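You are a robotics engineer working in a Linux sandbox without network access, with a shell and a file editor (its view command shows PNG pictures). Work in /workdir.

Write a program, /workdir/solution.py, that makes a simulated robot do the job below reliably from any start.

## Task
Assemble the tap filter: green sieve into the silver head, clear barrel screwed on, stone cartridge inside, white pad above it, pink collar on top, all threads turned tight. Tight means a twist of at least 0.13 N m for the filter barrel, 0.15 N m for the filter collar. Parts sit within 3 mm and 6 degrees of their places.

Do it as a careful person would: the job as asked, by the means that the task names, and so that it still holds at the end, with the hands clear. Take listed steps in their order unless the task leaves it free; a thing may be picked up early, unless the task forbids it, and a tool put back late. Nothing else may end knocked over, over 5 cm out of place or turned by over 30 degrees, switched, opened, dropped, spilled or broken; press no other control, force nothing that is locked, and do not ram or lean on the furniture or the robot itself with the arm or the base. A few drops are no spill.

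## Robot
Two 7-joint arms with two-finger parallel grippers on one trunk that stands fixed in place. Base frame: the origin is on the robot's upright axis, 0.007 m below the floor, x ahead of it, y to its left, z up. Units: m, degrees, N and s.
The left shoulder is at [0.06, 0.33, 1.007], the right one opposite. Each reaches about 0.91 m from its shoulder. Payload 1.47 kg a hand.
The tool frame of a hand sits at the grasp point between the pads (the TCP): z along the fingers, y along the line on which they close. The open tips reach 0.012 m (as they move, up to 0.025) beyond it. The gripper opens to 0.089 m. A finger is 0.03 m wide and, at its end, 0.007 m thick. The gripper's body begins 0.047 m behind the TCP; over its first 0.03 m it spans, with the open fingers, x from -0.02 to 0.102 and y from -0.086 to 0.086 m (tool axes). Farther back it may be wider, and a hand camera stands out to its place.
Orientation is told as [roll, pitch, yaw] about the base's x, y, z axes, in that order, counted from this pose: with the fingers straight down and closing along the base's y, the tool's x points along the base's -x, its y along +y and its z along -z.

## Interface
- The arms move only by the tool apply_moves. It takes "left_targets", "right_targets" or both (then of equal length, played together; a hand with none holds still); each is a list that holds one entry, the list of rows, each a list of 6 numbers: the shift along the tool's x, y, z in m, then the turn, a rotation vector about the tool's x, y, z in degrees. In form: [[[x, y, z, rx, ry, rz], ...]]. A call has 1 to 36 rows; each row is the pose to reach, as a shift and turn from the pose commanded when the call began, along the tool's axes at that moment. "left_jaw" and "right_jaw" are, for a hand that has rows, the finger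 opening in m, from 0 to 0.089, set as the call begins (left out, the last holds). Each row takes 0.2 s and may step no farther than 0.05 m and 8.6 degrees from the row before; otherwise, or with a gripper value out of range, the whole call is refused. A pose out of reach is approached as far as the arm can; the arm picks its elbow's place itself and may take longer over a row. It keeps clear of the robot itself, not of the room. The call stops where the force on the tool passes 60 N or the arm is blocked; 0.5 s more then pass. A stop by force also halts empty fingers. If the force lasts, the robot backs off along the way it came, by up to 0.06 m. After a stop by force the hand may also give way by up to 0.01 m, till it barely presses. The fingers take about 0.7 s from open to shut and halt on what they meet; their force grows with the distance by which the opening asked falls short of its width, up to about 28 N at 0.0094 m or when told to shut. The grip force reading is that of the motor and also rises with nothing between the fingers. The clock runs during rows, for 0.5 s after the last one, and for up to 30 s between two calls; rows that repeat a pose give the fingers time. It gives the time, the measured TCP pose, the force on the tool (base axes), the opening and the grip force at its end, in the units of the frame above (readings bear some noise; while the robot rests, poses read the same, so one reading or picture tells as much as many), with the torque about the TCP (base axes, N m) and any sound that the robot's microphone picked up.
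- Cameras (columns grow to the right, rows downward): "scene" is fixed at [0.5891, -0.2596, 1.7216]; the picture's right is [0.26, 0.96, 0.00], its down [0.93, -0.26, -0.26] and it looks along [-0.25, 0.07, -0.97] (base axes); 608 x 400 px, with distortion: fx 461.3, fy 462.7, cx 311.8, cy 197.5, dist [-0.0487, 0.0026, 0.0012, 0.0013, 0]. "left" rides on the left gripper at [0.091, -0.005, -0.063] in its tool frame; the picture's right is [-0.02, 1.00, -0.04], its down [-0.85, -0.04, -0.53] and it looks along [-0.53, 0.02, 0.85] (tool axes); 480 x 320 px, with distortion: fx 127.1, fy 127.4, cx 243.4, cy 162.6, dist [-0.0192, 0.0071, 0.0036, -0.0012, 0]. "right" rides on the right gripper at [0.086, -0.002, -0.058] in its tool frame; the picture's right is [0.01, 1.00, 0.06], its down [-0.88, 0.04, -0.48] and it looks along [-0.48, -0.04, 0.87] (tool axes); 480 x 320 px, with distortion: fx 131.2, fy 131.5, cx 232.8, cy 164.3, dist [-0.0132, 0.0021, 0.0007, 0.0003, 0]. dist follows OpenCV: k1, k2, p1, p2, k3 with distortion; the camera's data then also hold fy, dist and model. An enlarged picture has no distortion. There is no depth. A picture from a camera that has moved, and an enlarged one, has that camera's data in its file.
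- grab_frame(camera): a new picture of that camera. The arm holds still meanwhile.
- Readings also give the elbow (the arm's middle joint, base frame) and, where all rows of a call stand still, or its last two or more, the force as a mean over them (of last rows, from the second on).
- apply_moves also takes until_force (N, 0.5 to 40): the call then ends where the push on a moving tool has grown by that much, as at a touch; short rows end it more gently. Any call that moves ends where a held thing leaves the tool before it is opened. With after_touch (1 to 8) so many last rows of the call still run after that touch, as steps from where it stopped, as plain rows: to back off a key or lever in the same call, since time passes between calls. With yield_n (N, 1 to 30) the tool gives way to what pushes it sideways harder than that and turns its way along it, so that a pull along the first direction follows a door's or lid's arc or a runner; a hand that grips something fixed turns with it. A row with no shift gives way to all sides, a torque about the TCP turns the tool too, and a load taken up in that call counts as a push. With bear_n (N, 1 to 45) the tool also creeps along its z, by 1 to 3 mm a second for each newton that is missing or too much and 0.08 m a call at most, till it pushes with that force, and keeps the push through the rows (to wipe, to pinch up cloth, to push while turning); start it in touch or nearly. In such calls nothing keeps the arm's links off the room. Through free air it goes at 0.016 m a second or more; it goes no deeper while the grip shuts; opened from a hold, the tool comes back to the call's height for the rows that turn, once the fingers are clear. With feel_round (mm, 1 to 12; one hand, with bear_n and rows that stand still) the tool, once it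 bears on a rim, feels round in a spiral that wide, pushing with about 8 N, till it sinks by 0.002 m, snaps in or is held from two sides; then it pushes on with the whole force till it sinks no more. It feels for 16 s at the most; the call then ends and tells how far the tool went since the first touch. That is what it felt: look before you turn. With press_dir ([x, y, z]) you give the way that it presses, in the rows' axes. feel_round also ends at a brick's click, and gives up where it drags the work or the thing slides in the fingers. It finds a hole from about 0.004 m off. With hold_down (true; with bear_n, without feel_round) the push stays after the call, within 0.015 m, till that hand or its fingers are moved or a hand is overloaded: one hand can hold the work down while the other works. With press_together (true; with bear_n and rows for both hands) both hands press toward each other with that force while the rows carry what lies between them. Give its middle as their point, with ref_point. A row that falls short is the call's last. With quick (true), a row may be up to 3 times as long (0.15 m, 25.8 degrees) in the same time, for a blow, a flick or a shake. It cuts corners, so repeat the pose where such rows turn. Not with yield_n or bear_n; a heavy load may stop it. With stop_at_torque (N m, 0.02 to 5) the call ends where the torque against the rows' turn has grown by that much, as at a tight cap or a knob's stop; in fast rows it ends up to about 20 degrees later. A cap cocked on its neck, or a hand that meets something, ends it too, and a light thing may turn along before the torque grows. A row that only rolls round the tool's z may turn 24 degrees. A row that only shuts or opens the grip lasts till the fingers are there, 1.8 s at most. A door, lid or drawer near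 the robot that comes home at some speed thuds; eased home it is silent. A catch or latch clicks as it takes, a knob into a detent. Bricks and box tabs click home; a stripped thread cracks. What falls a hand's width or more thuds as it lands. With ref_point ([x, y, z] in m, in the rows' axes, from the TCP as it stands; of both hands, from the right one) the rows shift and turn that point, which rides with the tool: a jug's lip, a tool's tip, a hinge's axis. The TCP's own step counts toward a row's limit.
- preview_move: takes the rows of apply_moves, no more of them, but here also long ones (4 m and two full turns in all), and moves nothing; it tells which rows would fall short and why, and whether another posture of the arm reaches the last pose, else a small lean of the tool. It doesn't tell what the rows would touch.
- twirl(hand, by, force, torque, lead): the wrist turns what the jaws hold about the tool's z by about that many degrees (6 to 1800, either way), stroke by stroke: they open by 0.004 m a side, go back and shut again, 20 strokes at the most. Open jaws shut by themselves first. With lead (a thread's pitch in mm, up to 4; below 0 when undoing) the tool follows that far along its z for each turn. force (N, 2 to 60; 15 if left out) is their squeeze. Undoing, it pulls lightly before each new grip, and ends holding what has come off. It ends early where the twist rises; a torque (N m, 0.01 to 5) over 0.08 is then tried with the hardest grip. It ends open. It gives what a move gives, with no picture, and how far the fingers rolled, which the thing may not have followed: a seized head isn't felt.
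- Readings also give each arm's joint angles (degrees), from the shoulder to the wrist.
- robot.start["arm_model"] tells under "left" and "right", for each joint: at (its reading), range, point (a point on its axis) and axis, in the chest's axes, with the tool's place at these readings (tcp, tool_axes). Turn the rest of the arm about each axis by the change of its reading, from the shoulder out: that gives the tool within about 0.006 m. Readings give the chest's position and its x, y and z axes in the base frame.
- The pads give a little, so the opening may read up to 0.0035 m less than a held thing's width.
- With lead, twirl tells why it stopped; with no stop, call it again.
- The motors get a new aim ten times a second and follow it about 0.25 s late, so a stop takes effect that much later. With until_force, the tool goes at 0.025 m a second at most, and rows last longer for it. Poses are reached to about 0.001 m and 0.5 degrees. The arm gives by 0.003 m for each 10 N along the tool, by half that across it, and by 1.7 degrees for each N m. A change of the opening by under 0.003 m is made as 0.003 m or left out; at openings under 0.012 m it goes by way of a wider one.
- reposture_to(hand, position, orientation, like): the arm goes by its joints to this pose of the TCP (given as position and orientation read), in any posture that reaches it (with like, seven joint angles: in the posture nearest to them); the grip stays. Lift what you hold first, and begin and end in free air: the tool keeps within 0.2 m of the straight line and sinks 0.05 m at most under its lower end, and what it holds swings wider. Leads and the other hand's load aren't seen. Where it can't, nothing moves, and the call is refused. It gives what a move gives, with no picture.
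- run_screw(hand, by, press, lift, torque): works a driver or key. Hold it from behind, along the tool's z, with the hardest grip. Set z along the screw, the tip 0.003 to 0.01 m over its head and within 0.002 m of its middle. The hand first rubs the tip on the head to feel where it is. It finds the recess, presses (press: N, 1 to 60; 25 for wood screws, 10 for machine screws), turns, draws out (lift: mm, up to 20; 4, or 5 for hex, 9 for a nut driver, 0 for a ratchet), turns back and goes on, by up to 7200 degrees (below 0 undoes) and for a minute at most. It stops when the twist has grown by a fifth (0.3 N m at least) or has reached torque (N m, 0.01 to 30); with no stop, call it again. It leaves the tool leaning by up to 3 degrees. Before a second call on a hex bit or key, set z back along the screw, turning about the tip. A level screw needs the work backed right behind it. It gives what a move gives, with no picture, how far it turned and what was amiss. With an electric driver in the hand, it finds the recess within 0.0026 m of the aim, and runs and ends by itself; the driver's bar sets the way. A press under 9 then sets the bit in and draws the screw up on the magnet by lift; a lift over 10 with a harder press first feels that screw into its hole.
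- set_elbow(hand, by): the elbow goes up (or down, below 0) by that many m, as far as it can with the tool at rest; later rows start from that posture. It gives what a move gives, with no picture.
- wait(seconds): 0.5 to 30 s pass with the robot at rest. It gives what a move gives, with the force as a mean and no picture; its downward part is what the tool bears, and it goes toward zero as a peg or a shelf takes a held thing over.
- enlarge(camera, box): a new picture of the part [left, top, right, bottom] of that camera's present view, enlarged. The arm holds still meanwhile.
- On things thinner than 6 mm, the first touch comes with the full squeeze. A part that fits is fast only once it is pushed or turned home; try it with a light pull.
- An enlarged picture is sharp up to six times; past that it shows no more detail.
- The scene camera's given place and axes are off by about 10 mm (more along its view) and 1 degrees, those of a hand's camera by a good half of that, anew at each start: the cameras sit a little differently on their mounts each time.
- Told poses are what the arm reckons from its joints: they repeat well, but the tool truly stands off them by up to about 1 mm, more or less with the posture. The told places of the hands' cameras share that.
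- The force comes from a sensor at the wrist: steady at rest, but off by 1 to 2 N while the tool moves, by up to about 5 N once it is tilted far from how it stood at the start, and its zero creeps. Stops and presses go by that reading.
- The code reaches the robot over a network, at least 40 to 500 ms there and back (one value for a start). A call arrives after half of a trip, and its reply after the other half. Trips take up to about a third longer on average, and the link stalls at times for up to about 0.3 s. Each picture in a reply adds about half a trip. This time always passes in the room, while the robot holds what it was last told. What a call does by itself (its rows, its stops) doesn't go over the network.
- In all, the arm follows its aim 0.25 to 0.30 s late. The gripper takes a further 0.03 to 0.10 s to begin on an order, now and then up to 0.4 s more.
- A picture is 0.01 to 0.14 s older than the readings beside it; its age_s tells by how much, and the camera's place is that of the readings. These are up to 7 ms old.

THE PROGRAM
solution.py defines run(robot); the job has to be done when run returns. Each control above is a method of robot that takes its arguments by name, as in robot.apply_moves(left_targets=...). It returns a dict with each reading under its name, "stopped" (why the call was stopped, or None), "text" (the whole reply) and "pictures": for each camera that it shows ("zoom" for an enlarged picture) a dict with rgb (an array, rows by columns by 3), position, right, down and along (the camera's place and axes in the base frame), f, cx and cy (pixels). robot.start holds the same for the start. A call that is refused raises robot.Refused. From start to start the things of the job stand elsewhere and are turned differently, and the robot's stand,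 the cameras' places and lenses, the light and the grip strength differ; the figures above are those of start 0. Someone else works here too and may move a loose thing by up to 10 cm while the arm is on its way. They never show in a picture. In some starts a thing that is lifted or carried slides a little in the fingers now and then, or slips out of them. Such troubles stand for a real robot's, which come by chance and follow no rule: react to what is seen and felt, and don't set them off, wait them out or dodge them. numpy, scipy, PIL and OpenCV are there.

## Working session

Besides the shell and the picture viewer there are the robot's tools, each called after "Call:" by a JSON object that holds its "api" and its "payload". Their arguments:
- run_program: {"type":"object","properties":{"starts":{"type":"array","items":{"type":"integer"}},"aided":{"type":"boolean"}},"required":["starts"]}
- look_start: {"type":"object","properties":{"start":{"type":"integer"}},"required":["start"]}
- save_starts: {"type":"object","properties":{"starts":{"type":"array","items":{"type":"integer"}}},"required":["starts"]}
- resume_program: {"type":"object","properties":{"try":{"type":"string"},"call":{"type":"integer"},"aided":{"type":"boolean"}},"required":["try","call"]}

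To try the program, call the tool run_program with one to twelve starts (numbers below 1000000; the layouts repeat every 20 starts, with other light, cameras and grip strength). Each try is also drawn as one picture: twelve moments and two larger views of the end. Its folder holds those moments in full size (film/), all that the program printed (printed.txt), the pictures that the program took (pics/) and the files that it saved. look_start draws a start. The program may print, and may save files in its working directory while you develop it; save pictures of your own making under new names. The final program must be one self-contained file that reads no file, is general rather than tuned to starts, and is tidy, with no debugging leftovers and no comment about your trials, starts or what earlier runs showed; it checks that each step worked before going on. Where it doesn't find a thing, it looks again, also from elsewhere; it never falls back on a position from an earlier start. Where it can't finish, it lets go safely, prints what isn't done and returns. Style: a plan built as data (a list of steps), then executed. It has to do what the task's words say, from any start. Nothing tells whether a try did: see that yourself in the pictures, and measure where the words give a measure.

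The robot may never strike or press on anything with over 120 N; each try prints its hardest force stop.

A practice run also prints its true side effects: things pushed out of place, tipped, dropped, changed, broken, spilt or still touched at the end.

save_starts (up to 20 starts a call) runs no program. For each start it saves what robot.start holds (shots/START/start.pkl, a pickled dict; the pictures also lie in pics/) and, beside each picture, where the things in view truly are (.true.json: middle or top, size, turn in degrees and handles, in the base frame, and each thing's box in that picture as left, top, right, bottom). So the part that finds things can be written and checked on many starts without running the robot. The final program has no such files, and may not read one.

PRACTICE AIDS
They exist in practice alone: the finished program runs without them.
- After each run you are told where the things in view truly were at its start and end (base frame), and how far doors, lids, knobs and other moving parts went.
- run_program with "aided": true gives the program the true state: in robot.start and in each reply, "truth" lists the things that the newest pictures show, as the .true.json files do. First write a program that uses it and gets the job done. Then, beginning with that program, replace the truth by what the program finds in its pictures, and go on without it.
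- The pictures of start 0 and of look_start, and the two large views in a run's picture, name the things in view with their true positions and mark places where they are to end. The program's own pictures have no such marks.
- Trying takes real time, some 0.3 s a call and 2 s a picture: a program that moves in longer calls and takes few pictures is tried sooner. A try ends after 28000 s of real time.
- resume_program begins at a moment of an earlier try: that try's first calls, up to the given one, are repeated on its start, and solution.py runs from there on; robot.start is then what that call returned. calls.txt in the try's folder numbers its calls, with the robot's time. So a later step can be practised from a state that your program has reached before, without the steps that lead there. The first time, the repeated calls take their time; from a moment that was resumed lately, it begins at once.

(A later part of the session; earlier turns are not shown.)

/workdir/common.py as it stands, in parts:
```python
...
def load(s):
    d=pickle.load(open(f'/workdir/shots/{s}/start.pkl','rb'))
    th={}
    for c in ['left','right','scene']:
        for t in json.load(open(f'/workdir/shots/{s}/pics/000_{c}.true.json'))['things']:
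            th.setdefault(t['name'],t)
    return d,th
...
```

```bash
cd /workdir && ls && cat common.py && cat exp/lib.py && ls runs
```

```text
common.py
exp
mont.py
pics
rooms.json
runs
shots
solution.py
start0
tmp
tomo.py
import pickle, json, numpy as np, cv2
def load(s):
    d=pickle.load(open(f'/workdir/shots/{s}/start.pkl','rb'))
    th={}
    for c in ['left','right','scene']:
        for t in json.load(open(f'/workdir/shots/{s}/pics/000_{c}.true.json'))['things']:
            th.setdefault(t['name'],t)
    return d,th
def loadpic(f):
    f=f[:-4] if f.endswith('.png') else f
    d=json.load(open(f+'.json'))
    for k in ('position','right','down','along','dist'):
        if k in d: d[k]=np.array(d[k])
    d['rgb']=cv2.imread(f+'.png')[:,:,::-1].copy()
    return d
from scipy.spatial.transform import Rotation as Rot
R0=np.diag([-1.,1,-1])
def ori(o): return Rot.from_euler('xyz',o,degrees=True).as_matrix()@R0
def project(cam,P):
    d=np.asarray(P,float)-cam['position']
    z=d@cam['along'];x=d@cam['right']/z;y=d@cam['down']/z
    if 'dist' in cam:
        k1,k2,p1,p2,k3=cam['dist'];r2=x*x+y*y;g=1+k1*r2+k2*r2*r2
        x,y=x*g+2*p1*x*y+p2*(r2+2*x*x),y*g+p1*(r2+2*y*y)+2*p2*x*y
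    uv=np.stack([cam['cx']+cam['f']*x,cam['cy']+cam.get('fy',cam['f'])*y],-1)
    uv[z<=0]=-1e4
    return uv
def rectify(cam,o,a,b,na,nb):
    A,B=np.meshgrid(np.arange(na),np.arange(nb))
    P=np.asarray(o)+A[...,None]*np.asarray(a)+B[...,None]*np.asarray(b)
    uv=project(cam,P).astype(np.float32)
    return cv2.remap(cam['rgb'],uv[...,0],uv[...,1],cv2.INTER_CUBIC)
import numpy as np, cv2, json
from scipy.spatial.transform import Rotation as Rot
np.set_printoptions(precision=4,suppress=True,linewidth=160)
R0=np.diag([-1.,1,-1])
def ori(o): return Rot.from_euler('xyz',o,degrees=True).as_matrix()@R0
def proj(cam,p):
    d=np.array(p)-cam['position']
    z=d@cam['along']
    return np.array([cam['cx']+cam['f']*(d@cam['right'])/z,cam['cy']+cam['f']*(d@cam['down'])/z])
KEYS=('time_s','left_','right_','chest','left joints','right joints')
class X:
    def __init__(s,robot):
        s.r=robot;s.last=robot.start;s.T={};s.note(robot.start)
    def note(s,r):
        for t in r.get('truth') or []: s.T[t['name'].split()[-1]]=t
        if 'left_position' in r: s.last=r
        return r
    def show(s,tag,h,r):
        extra=[l for l in r['text'].split('\n') if not l.startswith(KEYS)]
        print(tag,'t',r['time_s'],r[h+'_position'],r[h+'_orientation'],'F',r[h+'_force'],'M',r[h+'_torque'],'gap',r[h+'_finger_gap'],r[h+'_gripper_force'],'q',[round(v) for v in r[h+'_joint angles']],r['stopped'],extra)
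    def pose(s,h): return np.array(s.last[h+'_position']),ori(s.last[h+'_orientation'])
    def rows(s,h,rows,tag='rows',jaw=None,**kw):
        if jaw is not None: kw[h+'_jaw']=float(jaw)
        r=s.note(s.r.apply_moves(**{h+'_targets':[[[float(v) for v in q] for q in rows]]},**kw))
        if tag: s.show(tag,h,r)
        return r
    def go(s,h,p,R=None,step=0.04,tag='go',settle=2,**kw):
        p0,Ra=s.pose(h)
        if R is None: R=Ra
        d=Ra.T@(np.array(p)-p0);rv=Rot.from_matrix(Ra.T@R).as_rotvec(degrees=True)
        n=int(max(1,np.ceil(np.linalg.norm(d)/step),np.ceil(np.linalg.norm(rv)/8)))
        rows=[np.r_[d,rv]*min(i+1,n)/n for i in range(n+settle)]
        return s.rows(h,rows,tag,**kw)
    def jaw(s,h,g,n=3): return s.rows(h,[[0]*6]*n,'jaw',jaw=g)
    def zoom(s,h,c,half=0.05):
        cam=s.note(s.r.grab_frame(camera=h))['pictures'][h]
        u=proj(cam,c);w=max(40,cam['f']*half/((np.array(c)-cam['position'])@cam['along'])*1.5)
        return s.note(s.r.enlarge(camera=h,box=[int(u[0]-w),int(u[1]-w*2/3),int(u[0]+w),int(u[1]+w*2/3)]))['pictures']['zoom']
    def truth(s,h,*names):
        s.note(s.r.grab_frame(camera=h))
        for n in names: print('   truth',n,{k:s.T[n][k] for k in ('centre','yaw','tilt','foot_top_z')})
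    def c(s,n): return np.array(s.T[n]['centre'])
class Kin:
    def __init__(s,m,chest):
        s.at=np.array(m['at']);s.pt=np.array(m['point'])+chest;a=np.array(m['axis']);s.ax=a/np.linalg.norm(a,axis=1)[:,None]
        s.tcp=np.array(m['tcp'])+chest;s.R=Rot.from_matrix(np.array(m['tool_axes']).T).as_matrix();s.range=np.array(m['range'])
    def fk(s,q):
        Rs=Rot.from_rotvec(s.ax*np.radians(np.array(q)-s.at)[:,None]).as_matrix()
        R=np.eye(3);t=np.zeros(3);P=[];A=[]
        for i in range(7):
            P.append(R@s.pt[i]+t);A.append(R@s.ax[i])
            R=R@Rs[i];t=P[-1]-R@s.pt[i]
        return R@s.tcp+t,R@s.R,np.array(P),np.array(A)
    def ik(s,p,R,q0,free=(0,1,3,4,5,6)):
        q=np.array(q0,float);free=list(free)
        for it in range(100):
            p1,R1,P,A=s.fk(q)
            e=np.r_[p-p1,0.3*Rot.from_matrix(R@R1.T).as_rotvec()]
            if np.linalg.norm(e)<1e-5: break
            J=np.vstack([np.cross(A,p1-P).T,0.3*A.T])[:,free]
            d=np.linalg.solve(J.T@J+1e-5*np.eye(len(free)),J.T@e)
            q[free]+=np.degrees(d*min(1,0.3/np.abs(d).max()))
        q=(q+180)%360-180
        return q,np.linalg.norm(e)
def rep(x,h,p,R):
    k=Kin(x.model[h],np.array([0,0,1.007]))
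    q0=np.array(x.last[h+'_joint angles']);q0[0]+=q0[2];q0[2]=0
    q,e=k.ik(np.array(p),R,q0)
    print('ik',q.round(),e)
    r=x.note(x.r.reposture_to(hand=h,position=[float(v) for v in p],orientation=Rot.from_matrix(R@R0).as_euler('xyz',degrees=True).tolist(),like=q.tolist()))
    x.show('rep',h,r);return r
def zoom(s,h,c,half=0.05):
    cam=s.note(s.r.grab_frame(camera=h))['pictures'][h]
    H,W=cam['rgb'].shape[:2]
    u=proj(cam,c);w=max(40,cam['f']*half/((np.array(c)-cam['position'])@cam['along'])*1.5)
    return s.note(s.r.enlarge(camera=h,box=np.clip([u[0]-w,u[1]-w*2/3,u[0]+w,u[1]+w*2/3],0,[W,H,W,H]).astype(int).tolist()))['pictures']['zoom']
X.zoom=zoom
002_start0
003_start0
005_start10
006_start10
007_start10
008_start10
009_start10
009_start3
009_start6
009_start7
010_start20
010_start21
010_start23
010_start24
010_start26
010_start27
010_start29
010_start30
010_start33
010_start34
010_start35
010_start38
```

```bash
cd /workdir && cat tomo.py && cat exp/e5.py && cat rooms.json
```

```text
from common import *
from scipy.optimize import least_squares
import glob
PARTS=['filter head','filter sieve','filter barrel','stone cartridge','filter pad','filter collar']
def adjust(cam,d):
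    c=dict(cam);M=Rot.from_rotvec(d[3:]).as_matrix()
    c['position']=cam['position']+d[:3]
    for k in('right','down','along'): c[k]=M@cam[k]
    return c
def truecam(s,name):
    d,th=load(s);cam=d['pictures'][name]
    H,W=cam['rgb'].shape[:2]
    T=[t for t in json.load(open(f'shots/{s}/pics/000_{name}.true.json'))['things'] if t['name'] in PARTS[1:5] +PARTS[:1] and t.get('box') and t['box'][0]>1 and t['box'][1]>1 and t['box'][2]<W-2 and t['box'][3]<H-2]
    a=np.linspace(0,6.28,24)
    sp=np.array([.01]*3+[.017]*3)*(1 if name=='scene' else .5)
    def res(x):
        c=adjust(cam,x);r=[x/sp*0.5]
        for t in T:
            P=np.vstack([np.c_[t['centre'][0]+t['size'][0]/2*np.cos(a),t['centre'][1]+t['size'][0]/2*np.sin(a),a*0+z] for z in t['foot_top_z']])
            uv=project(c,P);b=np.array(t['box'])
            r.append((uv.min(0)+uv.max(0))/2-(b[:2]+b[2:])/2)
        return np.concatenate(r)
    return adjust(cam,least_squares(res,np.zeros(6),loss='soft_l1').x),len(T)
def corner(cam,z0,parts):
    r=0.002;o=np.array([0.1,-0.9,z0])
    im=rectify(cam,o,[0,r,0],[r,0,0],750,550).astype(np.float32).mean(2)
    ok=cv2.erode((im>0).astype(np.uint8),np.ones((7,7)))>0
    L=cv2.GaussianBlur(np.log(np.maximum(im,0)+10),(0,0),0.8)
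    gx,gy=np.gradient(L);m=np.hypot(gx,gy)*ok
    I,J=np.nonzero(m>0.03);P=o[:2]+np.c_[I,J]*r;G=np.c_[gx[I,J],gy[I,J]]/m[I,J][:,None];w=np.minimum(m[I,J],0.15)
    best=[]
    for th in np.radians(np.arange(-30,45,0.25)):
        u=np.array([np.cos(th),np.sin(th)]);v=np.array([-u[1],u[0]])
        pu,pv=parts@u,parts@v
        k=(G@v<-0.97)&(P@u>pu.min()-0.03)&(P@u<pu.min()+0.4)
        hv=np.convolve(np.histogram(pv.min()-P[k]@v,np.arange(0.02,0.35,r),weights=w[k])[0],[.5,1,.5],'same')
        k=(np.abs(G@u)>0.97)&(P@v>pv.min()-0.03)&(P@v<pv.min()+0.5)
        hu=np.convolve(np.histogram(pu.min()-P[k]@u,np.arange(0.02,0.25,r),weights=w[k])[0],[.5,1,.5],'same')
        best.append((hv.max()+hu.max(),th,hv,hu,pu.min(),pv.min()))
    _,th,hv,hu,pu,pv=max(best,key=lambda b:b[0])
    def first(h):
        i=np.argmax(h>0.5*h.max());i+=np.argmax(h[i:i+4]);return 0.021+i*r
    return th,pu-first(hu),pv-first(hv)
if __name__=='__main__':
    rooms={}
    for s in range(20):
        row=[]
        for k in (s,s+20):
            d,th=load(k);z0=th['filter head']['foot_top_z'][0]
            parts=np.array([th[n]['centre'][:2] for n in PARTS])
            row.append(corner(truecam(k,'scene')[0],z0,parts))
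        row=np.array(row);b=row[np.argmin(row[:,2])];rooms[s]=list(b)+[z0]
        u=np.array([np.cos(b[0]),np.sin(b[0])]);v=np.array([-u[1],u[0]])
        print(s,np.degrees(row[:,0]).round(1),row[:,1].round(3),row[:,2].round(3),'shoulder-wall %.2f'%(np.array([.06,-.33])@v-b[2]),' '.join('%s(%d,%d)'%(n.split()[1][:3],(np.array(t['centre'][:2])@u-b[1])*100,(np.array(t['centre'][:2])@v-b[2])*100) for n,t in sorted(th.items()) if 'size' in t))
    json.dump(rooms,open('rooms.json','w'))
def run(robot):
    x=X(robot);x.model=robot.start['arm_model']
    log=[]
    x.show=lambda tag,h,r: log.append((tag,h,r['time_s'],r[h+'_position'],r[h+'_finger_gap'],r['stopped'],[l for l in r['text'].split('\n') if not l.startswith(KEYS)]))
    z0=x.T['head']['foot_top_z'][0]
    def rp(h,p,R):
        k=Kin(x.model[h],np.array([0,0,1.007]))
        az=np.degrees(np.arctan2(p[1]-k.pt[0][1],p[0]-0.06))*k.ax[0][2]
        q,e=k.ik(np.array(p),R,[az,0,0,110,0,70,0])
        r=x.note(robot.reposture_to(hand=h,position=[float(v) for v in p],orientation=Rot.from_matrix(R@R0).as_euler('xyz',degrees=True).tolist(),like=q.tolist()))
        x.show('rep',h,r)
    x.go('left',[0.38,0.25,1.08])
    p=x.pose('right')[0]
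    x.go('right',[0.34,max(p[1],-0.36),1.09])
    rp('left',[0.33,0.36,1.08],ori([0,0,180]))
    rp('right',[0.28,-0.13,1.08],ori([0,0,-100]))
    x.note(robot.grab_frame(camera='scene'))
    for j in range(3):
        for i in range(3):
            x.note(robot.enlarge(camera='scene',box=[i*190,j*125,i*190+228,j*125+150]))
    rp('right',[0.42,-0.12,1.09],Rot.from_euler('z',20,degrees=True).as_matrix()@Rot.from_euler('y',-45,degrees=True).as_matrix()@ori([0,0,180]))
    x.note(robot.grab_frame(camera='right'))
    rp('right',[0.30,-0.28,1.09],ori([0,0,-100]))
    json.dump(x.T,open('truth0.json','w'))
    h='left'
    for n in ('sieve','barrel','cartridge','pad','collar','head'):
        c=x.c(n)
        if np.hypot(c[0]-0.06,c[1]-0.33)>0.685 or ('jug' in x.T and np.linalg.norm((x.c('jug')-c)[:2])<0.19) or c[1]<-0.19: continue
        R=ori([0,0,150])
        rp(h,[c[0],c[1],z0+0.2],R)
        zg=z0+max(0.028,x.T[n]['size'][2]+0.008 if n in('sieve','barrel','cartridge') else 0)
        x.go(h,[c[0],c[1],zg+0.04],R,jaw=0.07)
        x.zoom(h,c);c2=x.c(n)
        if np.linalg.norm(c2-c)>0.003:
            print('MOVED',n,c,c2);c=c2
            if np.hypot(c[0]-0.06,c[1]-0.33)>0.685: 
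                x.go(h,x.pose(h)[0]+[0,0,0.1],R);continue
            x.go(h,[c[0],c[1],zg+0.05],R)
        x.go(h,[c[0],c[1],zg],R);x.jaw(h,0)
        def chk(tag,r):
            x.note(robot.grab_frame(camera=h))
            off=(x.c(n)-x.pose(h)[0]-[0,0,c[2]-zg])*1000
            if np.abs(off).max()>1.6 or r['stopped'] or x.T[n]['tilt']>1: print(n,tag,off.round(1),'tilt',x.T[n]['tilt'],'gap',r[h+'_finger_gap'],'lift',round(x.pose(h)[0][2]-zg,3),r['stopped'])
            return r['stopped']
        if not chk('lift',x.go(h,[c[0],c[1],zg+0.1],R,step=0.02)):
            if not chk('carry',x.go(h,[c[0]-0.02,c[1]+0.12,zg+0.1],R,step=0.02)):
                if not chk('back',x.go(h,[c[0],c[1],zg+0.1],R,step=0.02)):
                    x.go(h,[c[0],c[1],zg+0.015],R);x.go(h,[c[0],c[1],zg-0.002],R,step=0.003,until_force=3)
        x.jaw(h,0.07);x.go(h,np.r_[x.pose(h)[0][:2],z0+0.2],R)
        print('done',n)
    print([l for l in log if l[-1] and 'force on the tool changed' not in l[-1][0]])
{"0": [-0.03490658503988659, 0.2441093193912332, -0.5046123281906387, 0.757], "1": [0.5672320068981571, 0.4117275028302165, -0.545609964885431, 0.758], "2": [0.004363323129985824, 0.5343440982333378, -0.5700637319853803, 0.757], "3": [-0.008726646259971648, 0.3719826508546304, -0.5100771470922526, 0.757], "4": [0.04363323129985824, 0.4039874663506549, -0.5949061766057068, 0.74], "5": [0.026179938779914945, 0.5278284455334163, -0.5477851590333244, 0.754], "6": [0.23125612588924865, 0.4364877061934185, -0.5275512618312206, 0.741], "7": [0.13962634015954636, 0.32227846856437425, -0.5315755395407847, 0.746], "8": [-0.16580627893946132, 0.43758385067692335, -0.5964148995625674, 0.749], "9": [0.05672320068981571, 0.372200240776456, -0.529741196071833, 0.759], "10": [-0.08726646259971647, 0.30837192264452695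, -0.5372464576990584, 0.756], "11": [-0.21380283336930536, 0.36929441922450784, -0.5568446463495722, 0.749], "12": [-0.23125612588924865, 0.42068235521829916, -0.5977517242686563, 0.747], "13": [0.14835298641951802, 0.457456948996489, -0.5163189519583303, 0.748], "14": [0.026179938779914945, 0.39555873406796527, -0.5259984110793183, 0.744], "15": [0.039269908169872414, 0.39985057383963785, -0.5854547833858516, 0.748], "16": [0.2181661564992912, 0.5225020561399508, -0.5441121240345499, 0.743], "17": [-0.23125612588924865, 0.43527391601339105, -0.5401828179652384, 0.746], "18": [0.20943951023931956, 0.46656317232310807, -0.5308246662024416, 0.758], "19": [-0.24434609527920614, 0.45969711213024883, -0.5607319793037078, 0.751]}
```

View /workdir/start0/pics/000_scene.png

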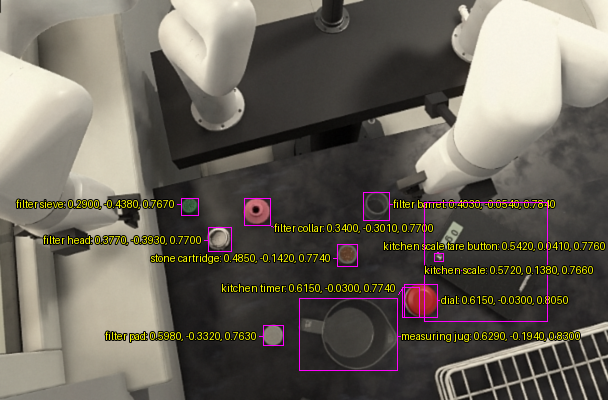

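```bash
cd /workdir && cat mont.py && python3 mont.py tmp/a.png 4 480 $(for s in 0 1 2 3 4 5 6 7 8 9 10 11; do echo shots/$s/pics/000_scene.png; done) && ls runs/003_start0/pics/*.png runs/005_start10/pics/*.png | tr '\n' ' '; ls runs/010_start20/pics/*.png | tr '\n' ' '
```

```text
import sys, cv2, numpy as np
def mont(files,out,cols=3,w=480,label=True):
    ims=[]
    for f in files:
        im=cv2.imread(f) if isinstance(f,str) else f
        h=int(w*2/3)
        s=min(w/im.shape[1],h/im.shape[0])
        im=cv2.resize(im,None,fx=s,fy=s,interpolation=cv2.INTER_AREA if s<1 else cv2.INTER_CUBIC)
        c=np.zeros((h,w,3),np.uint8);c[:im.shape[0],:im.shape[1]]=im[:h,:w]
        if label and isinstance(f,str): cv2.putText(c,f.split('/')[-1][:-4],(3,14),0,0.45,(0,255,255),1)
        ims.append(c)
    while len(ims)%cols: ims.append(np.zeros_like(ims[0]))
    cv2.imwrite(out,np.vstack([np.hstack(ims[i:i+cols]) for i in range(0,len(ims),cols)]))
if __name__=='__main__':
    mont(sys.argv[4:],sys.argv[1],int(sys.argv[2]),int(sys.argv[3]))
runs/003_start0/pics/000_left.png runs/003_start0/pics/000_right.png runs/003_start0/pics/000_scene.png runs/003_start0/pics/001_zoom.png runs/003_start0/pics/002_zoom.png runs/003_start0/pics/003_zoom.png runs/003_start0/pics/004_zoom.png runs/003_start0/pics/005_zoom.png runs/003_start0/pics/006_zoom.png runs/003_start0/pics/011_left.png runs/003_start0/pics/012_zoom.png runs/003_start0/pics/017_left.png runs/003_start0/pics/018_zoom.png runs/003_start0/pics/024_left.png runs/003_start0/pics/025_zoom.png runs/003_start0/pics/030_left.png runs/003_start0/pics/031_zoom.png runs/003_start0/pics/036_left.png runs/003_start0/pics/037_zoom.png runs/003_start0/pics/038_zoom.png runs/005_start10/pics/000_left.png runs/005_start10/pics/000_right.png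 runs/005_start10/pics/000_scene.png runs/005_start10/pics/022_right.png runs/005_start10/pics/024_right.png runs/005_start10/pics/025_zoom.png runs/005_start10/pics/031_right.png runs/005_start10/pics/034_right.png runs/005_start10/pics/035_zoom.png runs/005_start10/pics/037_right.png runs/005_start10/pics/038_zoom.png runs/005_start10/pics/041_right.png runs/005_start10/pics/044_right.png runs/005_start10/pics/045_zoom.png runs/005_start10/pics/046_right.png runs/005_start10/pics/051_right.png runs/005_start10/pics/052_zoom.png runs/005_start10/pics/053_right.png runs/005_start10/pics/056_right.png runs/005_start10/pics/059_right.png runs/005_start10/pics/060_zoom.png runs/005_start10/pics/066_right.png runs/005_start10/pics/070_right.png runs/005_start10/pics/071_zoom.png runs/005_start10/pics/073_right.png runs/005_start10/pics/076_right.png runs/005_start10/pics/077_zoom.png runs/005_start10/pics/078_right.png runs/005_start10/pics/080_right.png runs/005_start10/pics/082_right.png runs/005_start10/pics/085_right.png runs/005_start10/pics/087_right.png runs/010_start20/pics/000_left.png runs/010_start20/pics/000_right.png runs/010_start20/pics/000_scene.png runs/010_start20/pics/006_scene.png runs/010_start20/pics/007_zoom.png runs/010_start20/pics/008_zoom.png runs/010_start20/pics/009_zoom.png runs/010_start20/pics/010_zoom.png runs/010_start20/pics/011_zoom.png runs/010_start20/pics/012_zoom.png runs/010_start20/pics/013_zoom.png runs/010_start20/pics/014_zoom.png runs/010_start20/pics/015_zoom.png runs/010_start20/pics/018_right.png runs/010_start20/pics/023_left.png runs/010_start20/pics/024_zoom.png runs/010_start20/pics/029_left.png runs/010_start20/pics/032_left.png runs/010_start20/pics/034_left.png 
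```

View /workdir/tmp/a.png

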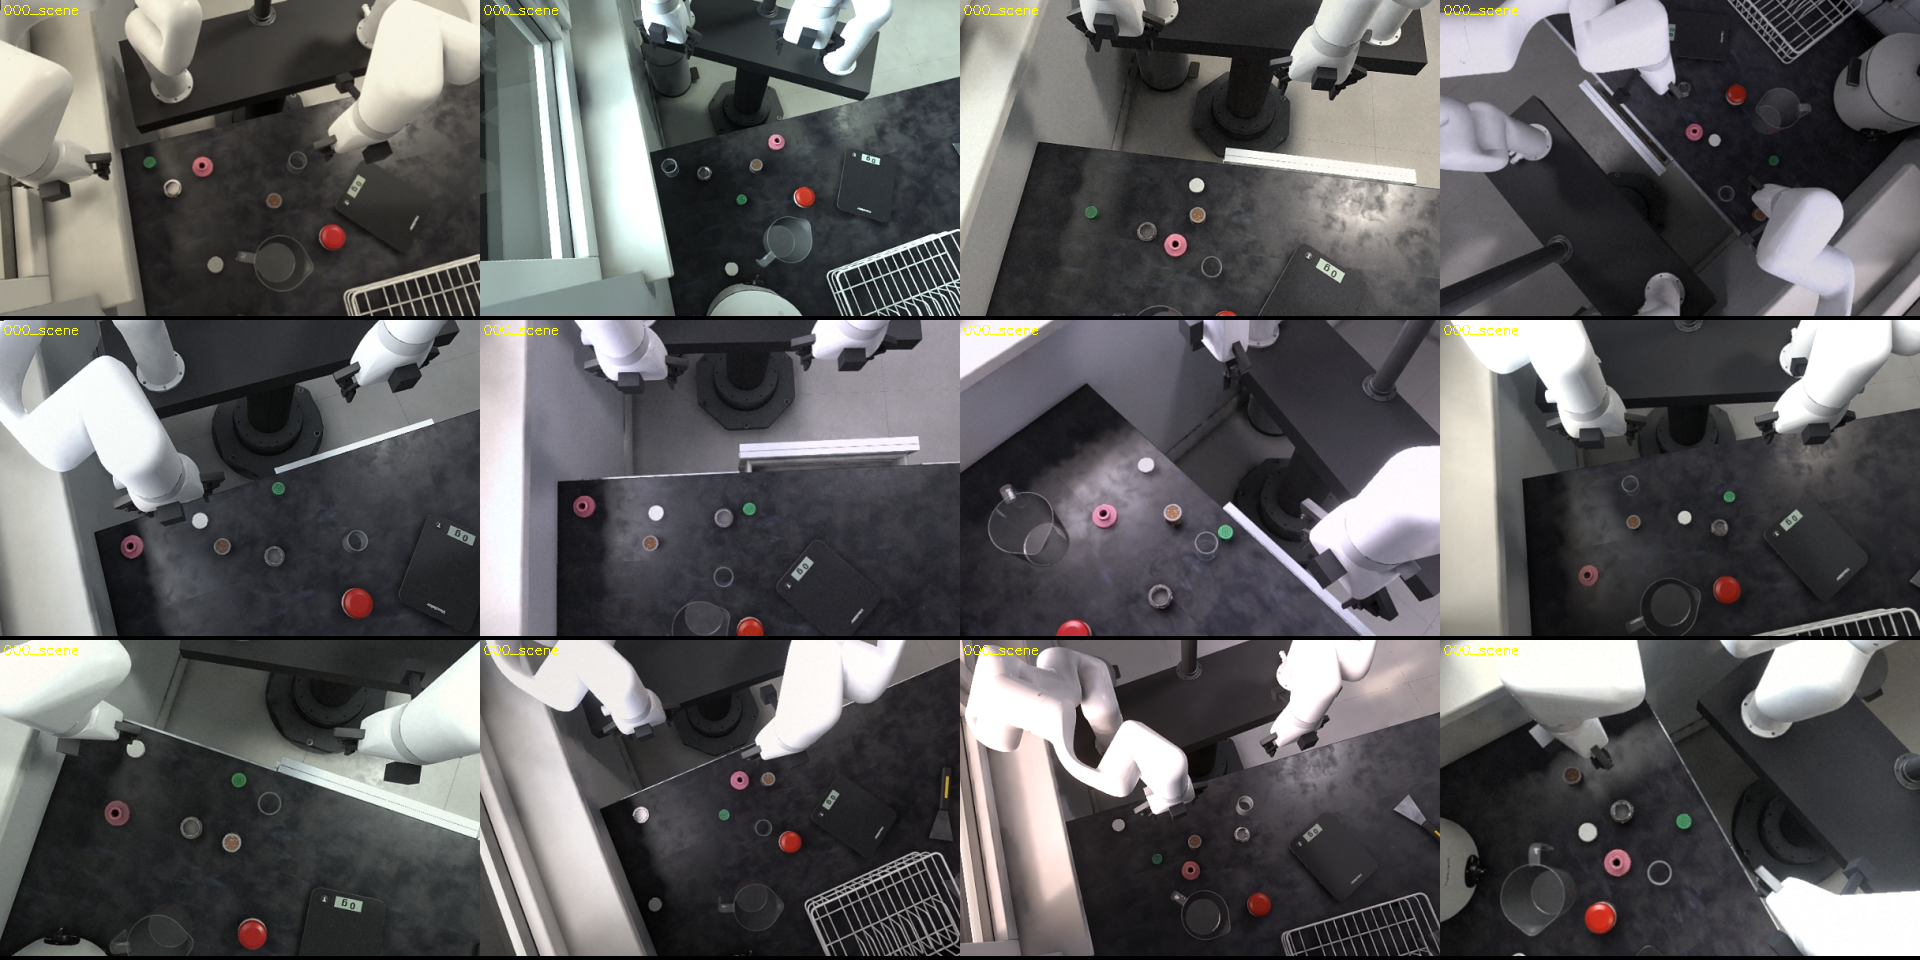

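```bash
cd /workdir && python3 mont.py tmp/a.png 4 480 runs/003_start0/pics/0{12,18,25,31,37}_zoom.png runs/005_start10/pics/0{25,35,38,45,52,60,71,77}_zoom.png runs/005_start10/pics/0{34,59,87}_right.png; cat exp/e3.py; cat exp/e4.py
```

```text
def run(robot):
    x=X(robot);h='left'
    z0=x.T['head']['foot_top_z'][0]
    R=ori([0,0,0])
    # pictures of the left hand from the right camera
    x.model=robot.start['arm_model']
    rep(x,'left',[0.50,0.10,1.0],R)
    rep(x,'right',[0.42,-0.22,1.05],ori([0,0,0]))
    x.rows('right',[[0]*6]*20)
    x.go('right',[0.42,-0.22,0.95]);x.go('right',[0.42,-0.22,1.05]);x.go('right',[0.42,-0.22,0.95]);x.go('right',[0.42,-0.22,1.05])
    rep(x,'right',[0.36,-0.12,1.02],Rot.from_euler('z',55,degrees=True).as_matrix()@ori([0,-50,0]))
    for yaw,g in ((-35,0.089),(-125,0.089),(-125,0.046),(-215,0.046)):
        rep(x,'left',[0.50,0.10,1.0],ori([0,0,yaw]));x.jaw('left',g)
        x.zoom('right',[0.50,0.10,1.12],0.19)
        print('POSE',json.dumps({k:v for k,v in x.last.items() if k.startswith(('left_','right_'))}))
        x.zoom('right',[0.50,0.10,1.06],0.10)
        x.note(robot.grab_frame(camera='scene'))
    rep(x,'right',[0.35,-0.28,1.05],ori([0,0,0]))
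    rep(x,'left',[0.50,0.10,1.0],ori([0,0,-90]))
    c=x.c('head');R=ori([0,0,-90])
    x.go(h,[c[0],c[1],z0+0.14],R,jaw=0.075)
    x.truth(h,'head');c=x.c('head')
    x.go(h,[c[0],c[1],z0+0.028],R);x.go(h,[c[0],c[1],z0+0.028],R)
    x.jaw(h,0)
    for F in (10,20,30):
        x.rows(h,[[0]*6]*5,'press',bear_n=F,hold_down=True)
        for i in range(4):
            x.rows(h,[[0,0,0,0,0,min(k,4)*1.5] for k in range(1,7)],'tight',bear_n=F,hold_down=True)
        x.truth(h,'head')
    for i in range(4):
        x.rows(h,[[0,0,0,0,0,min(k,4)*1.5] for k in range(1,7)],'plain')
    x.truth(h,'head')
def run(robot):
    x=X(robot);h='left';x.model=robot.start['arm_model']
    z0=x.T['head']['foot_top_z'][0]
    rep(x,'right',[0.30,-0.28,1.05],ori([0,0,0]))
    c=x.c('head');R=ori([0,0,0])
    rep(x,h,[c[0],c[1],z0+0.2],R)
    x.go(h,[c[0],c[1],z0+0.08],R,jaw=0.07)
    x.truth(h,'head');c=x.c('head')
    x.go(h,[c[0],c[1],z0+0.08],R)
    x.go(h,[c[0],c[1],z0+0.03],R);x.go(h,[c[0],c[1],z0+0.03],R)
    x.jaw(h,0)
    for F in (10,20,30,40):
        x.rows(h,[[0]*6]*5,'press',bear_n=F,hold_down=True)
        for i in range(4):
            x.rows(h,[[0,0,0,0,0,-min(k,4)*1.5] for k in range(1,7)],'plain')
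        x.truth(h,'head')
```

View /workdir/tmp/a.png

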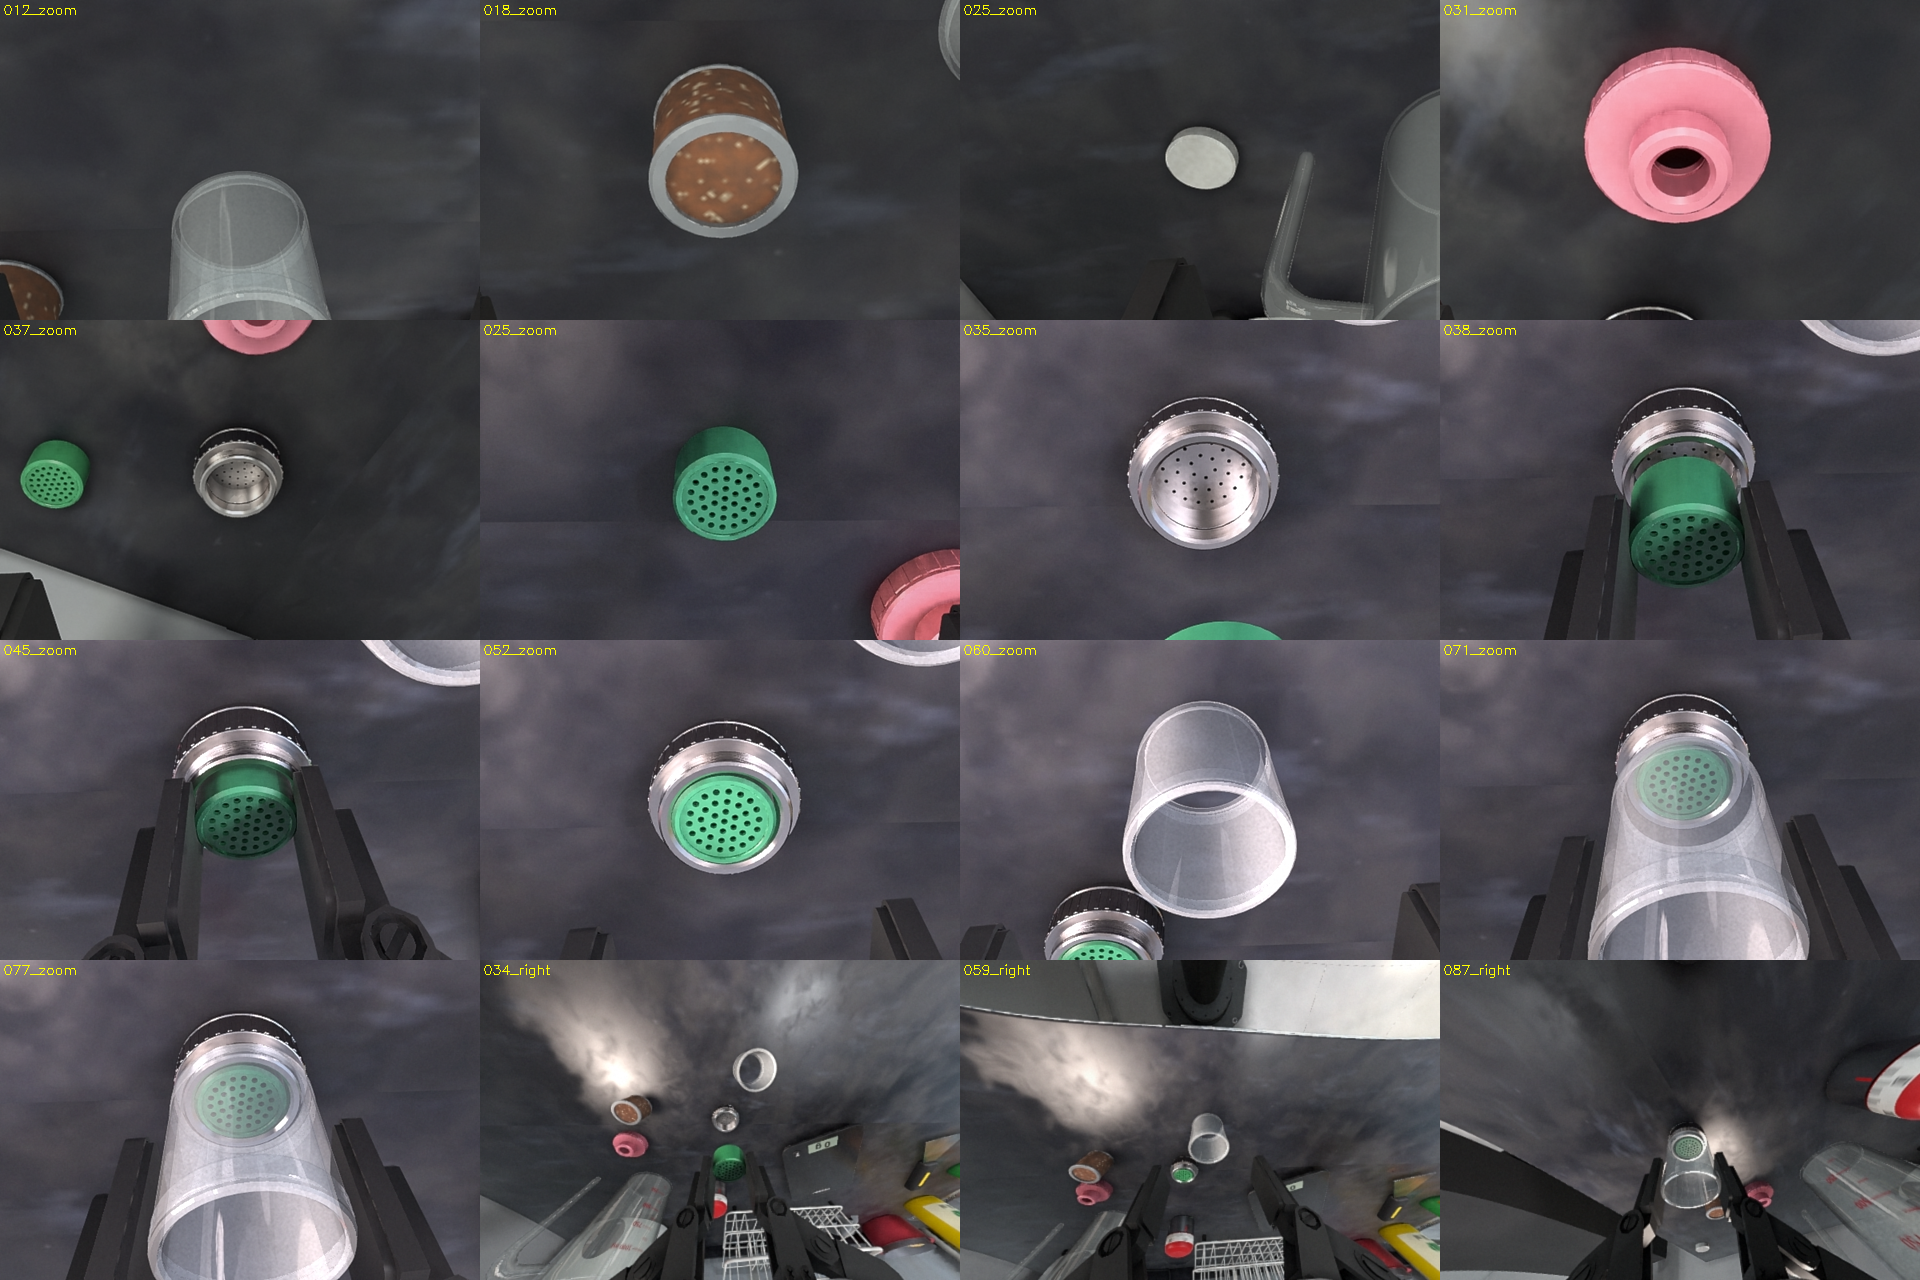

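```bash
cd /workdir && cat exp/e2.py; python3 -c "
from common import *
d,th=load(10)
for n,t in th.items(): print(n,t.get('centre'),t.get('size'),t.get('foot_top_z'))
print(d['left_position'],d['right_position'],d['left_joint angles'],d['right_joint angles'])
print(d['arm_model']['left']['range'],d['arm_model']['right']['range'])
print(d['arm_model'].keys())
"
```

```text
def run(robot):
    x=X(robot);h='right'
    x.rows(h,[[0,0,0,0,0,10*k] for k in range(1,13)],'turn',bear_n=15,stop_at_torque=0.08)
    x.truth(h,'head','barrel')
    r=x.note(robot.twirl(hand=h,by=180,force=15,lead=2));x.show('twirl',h,r)
    x.truth(h,'head','barrel')
    for i in range(5):
        x.rows(h,[[0]*6]*2+[[0,0,0,0,0,-20*k] for k in range(1,10)],'back',jaw=0.056)
        x.truth(h,'head','barrel')
        x.jaw(h,0)
        r=x.rows(h,[[0,0,0,0,0,6*k] for k in range(1,31)],'turn',bear_n=20,stop_at_torque=0.08)
        x.truth(h,'head','barrel')
        if r['stopped']: break
    for i in range(8):
        r=x.rows(h,[[0,0,0,0,0,min(k,4)*1.5] for k in range(1,7)],'tight',bear_n=30,hold_down=True)
        x.truth(h,'head','barrel')
    x.zoom(h,x.c('head')+[0,0,0.02])
filter head [0.503, -0.077, 0.768] [0.046, 0.046, 0.024] [0.756, 0.78]
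filter sieve [0.475, -0.338, 0.766] [0.03, 0.03, 0.02] [0.756, 0.775]
stone cartridge [0.472, -0.216, 0.772] [0.038, 0.038, 0.032] [0.756, 0.788]
filter pad [0.335, -0.409, 0.761] [0.038, 0.038, 0.01] [0.756, 0.766]
filter barrel [0.427, -0.037, 0.782] [0.044, 0.044, 0.052] [0.756, 0.808]
filter collar [0.543, -0.258, 0.768] [0.051, 0.051, 0.025] [0.756, 0.781]
measuring jug [0.662, -0.283, 0.828] [0.173, 0.12, 0.145] [0.756, 0.901]
kitchen scale tare button [0.594, 0.066, 0.775] None None
dial [0.704, -0.122, 0.803] None None
kitchen timer [0.704, -0.122, 0.773] [0.062, 0.062, 0.034] [0.756, 0.79]
kitchen scale [0.66, 0.144, 0.765] [0.17, 0.22, 0.018] [0.756, 0.774]
rice cooker heat dial [0.764, -0.392, 0.807] None None
[0.387, 0.0593, 1.0684] [0.4203, -0.2571, 1.0414] [37.2, -10.6, 2.2, 111.6, 0.4, 79.0, -140.8] [84.6, -44.2, -52.5, 123.8, -33.6, 87.4, -136.6]
[[-175.0, 175.0], [-116.0, 118.0], [-175.0, 175.0], [-3.0, 181.0], [-175.0, 175.0], [-95.0, 178.0], [-175.0, 175.0]] [[-175.0, 175.0], [-116.0, 118.0], [-175.0, 175.0], [-3.0, 181.0], [-175.0, 175.0], [-95.0, 178.0], [-175.0, 175.0]]
dict_keys(['left', 'right'])
```

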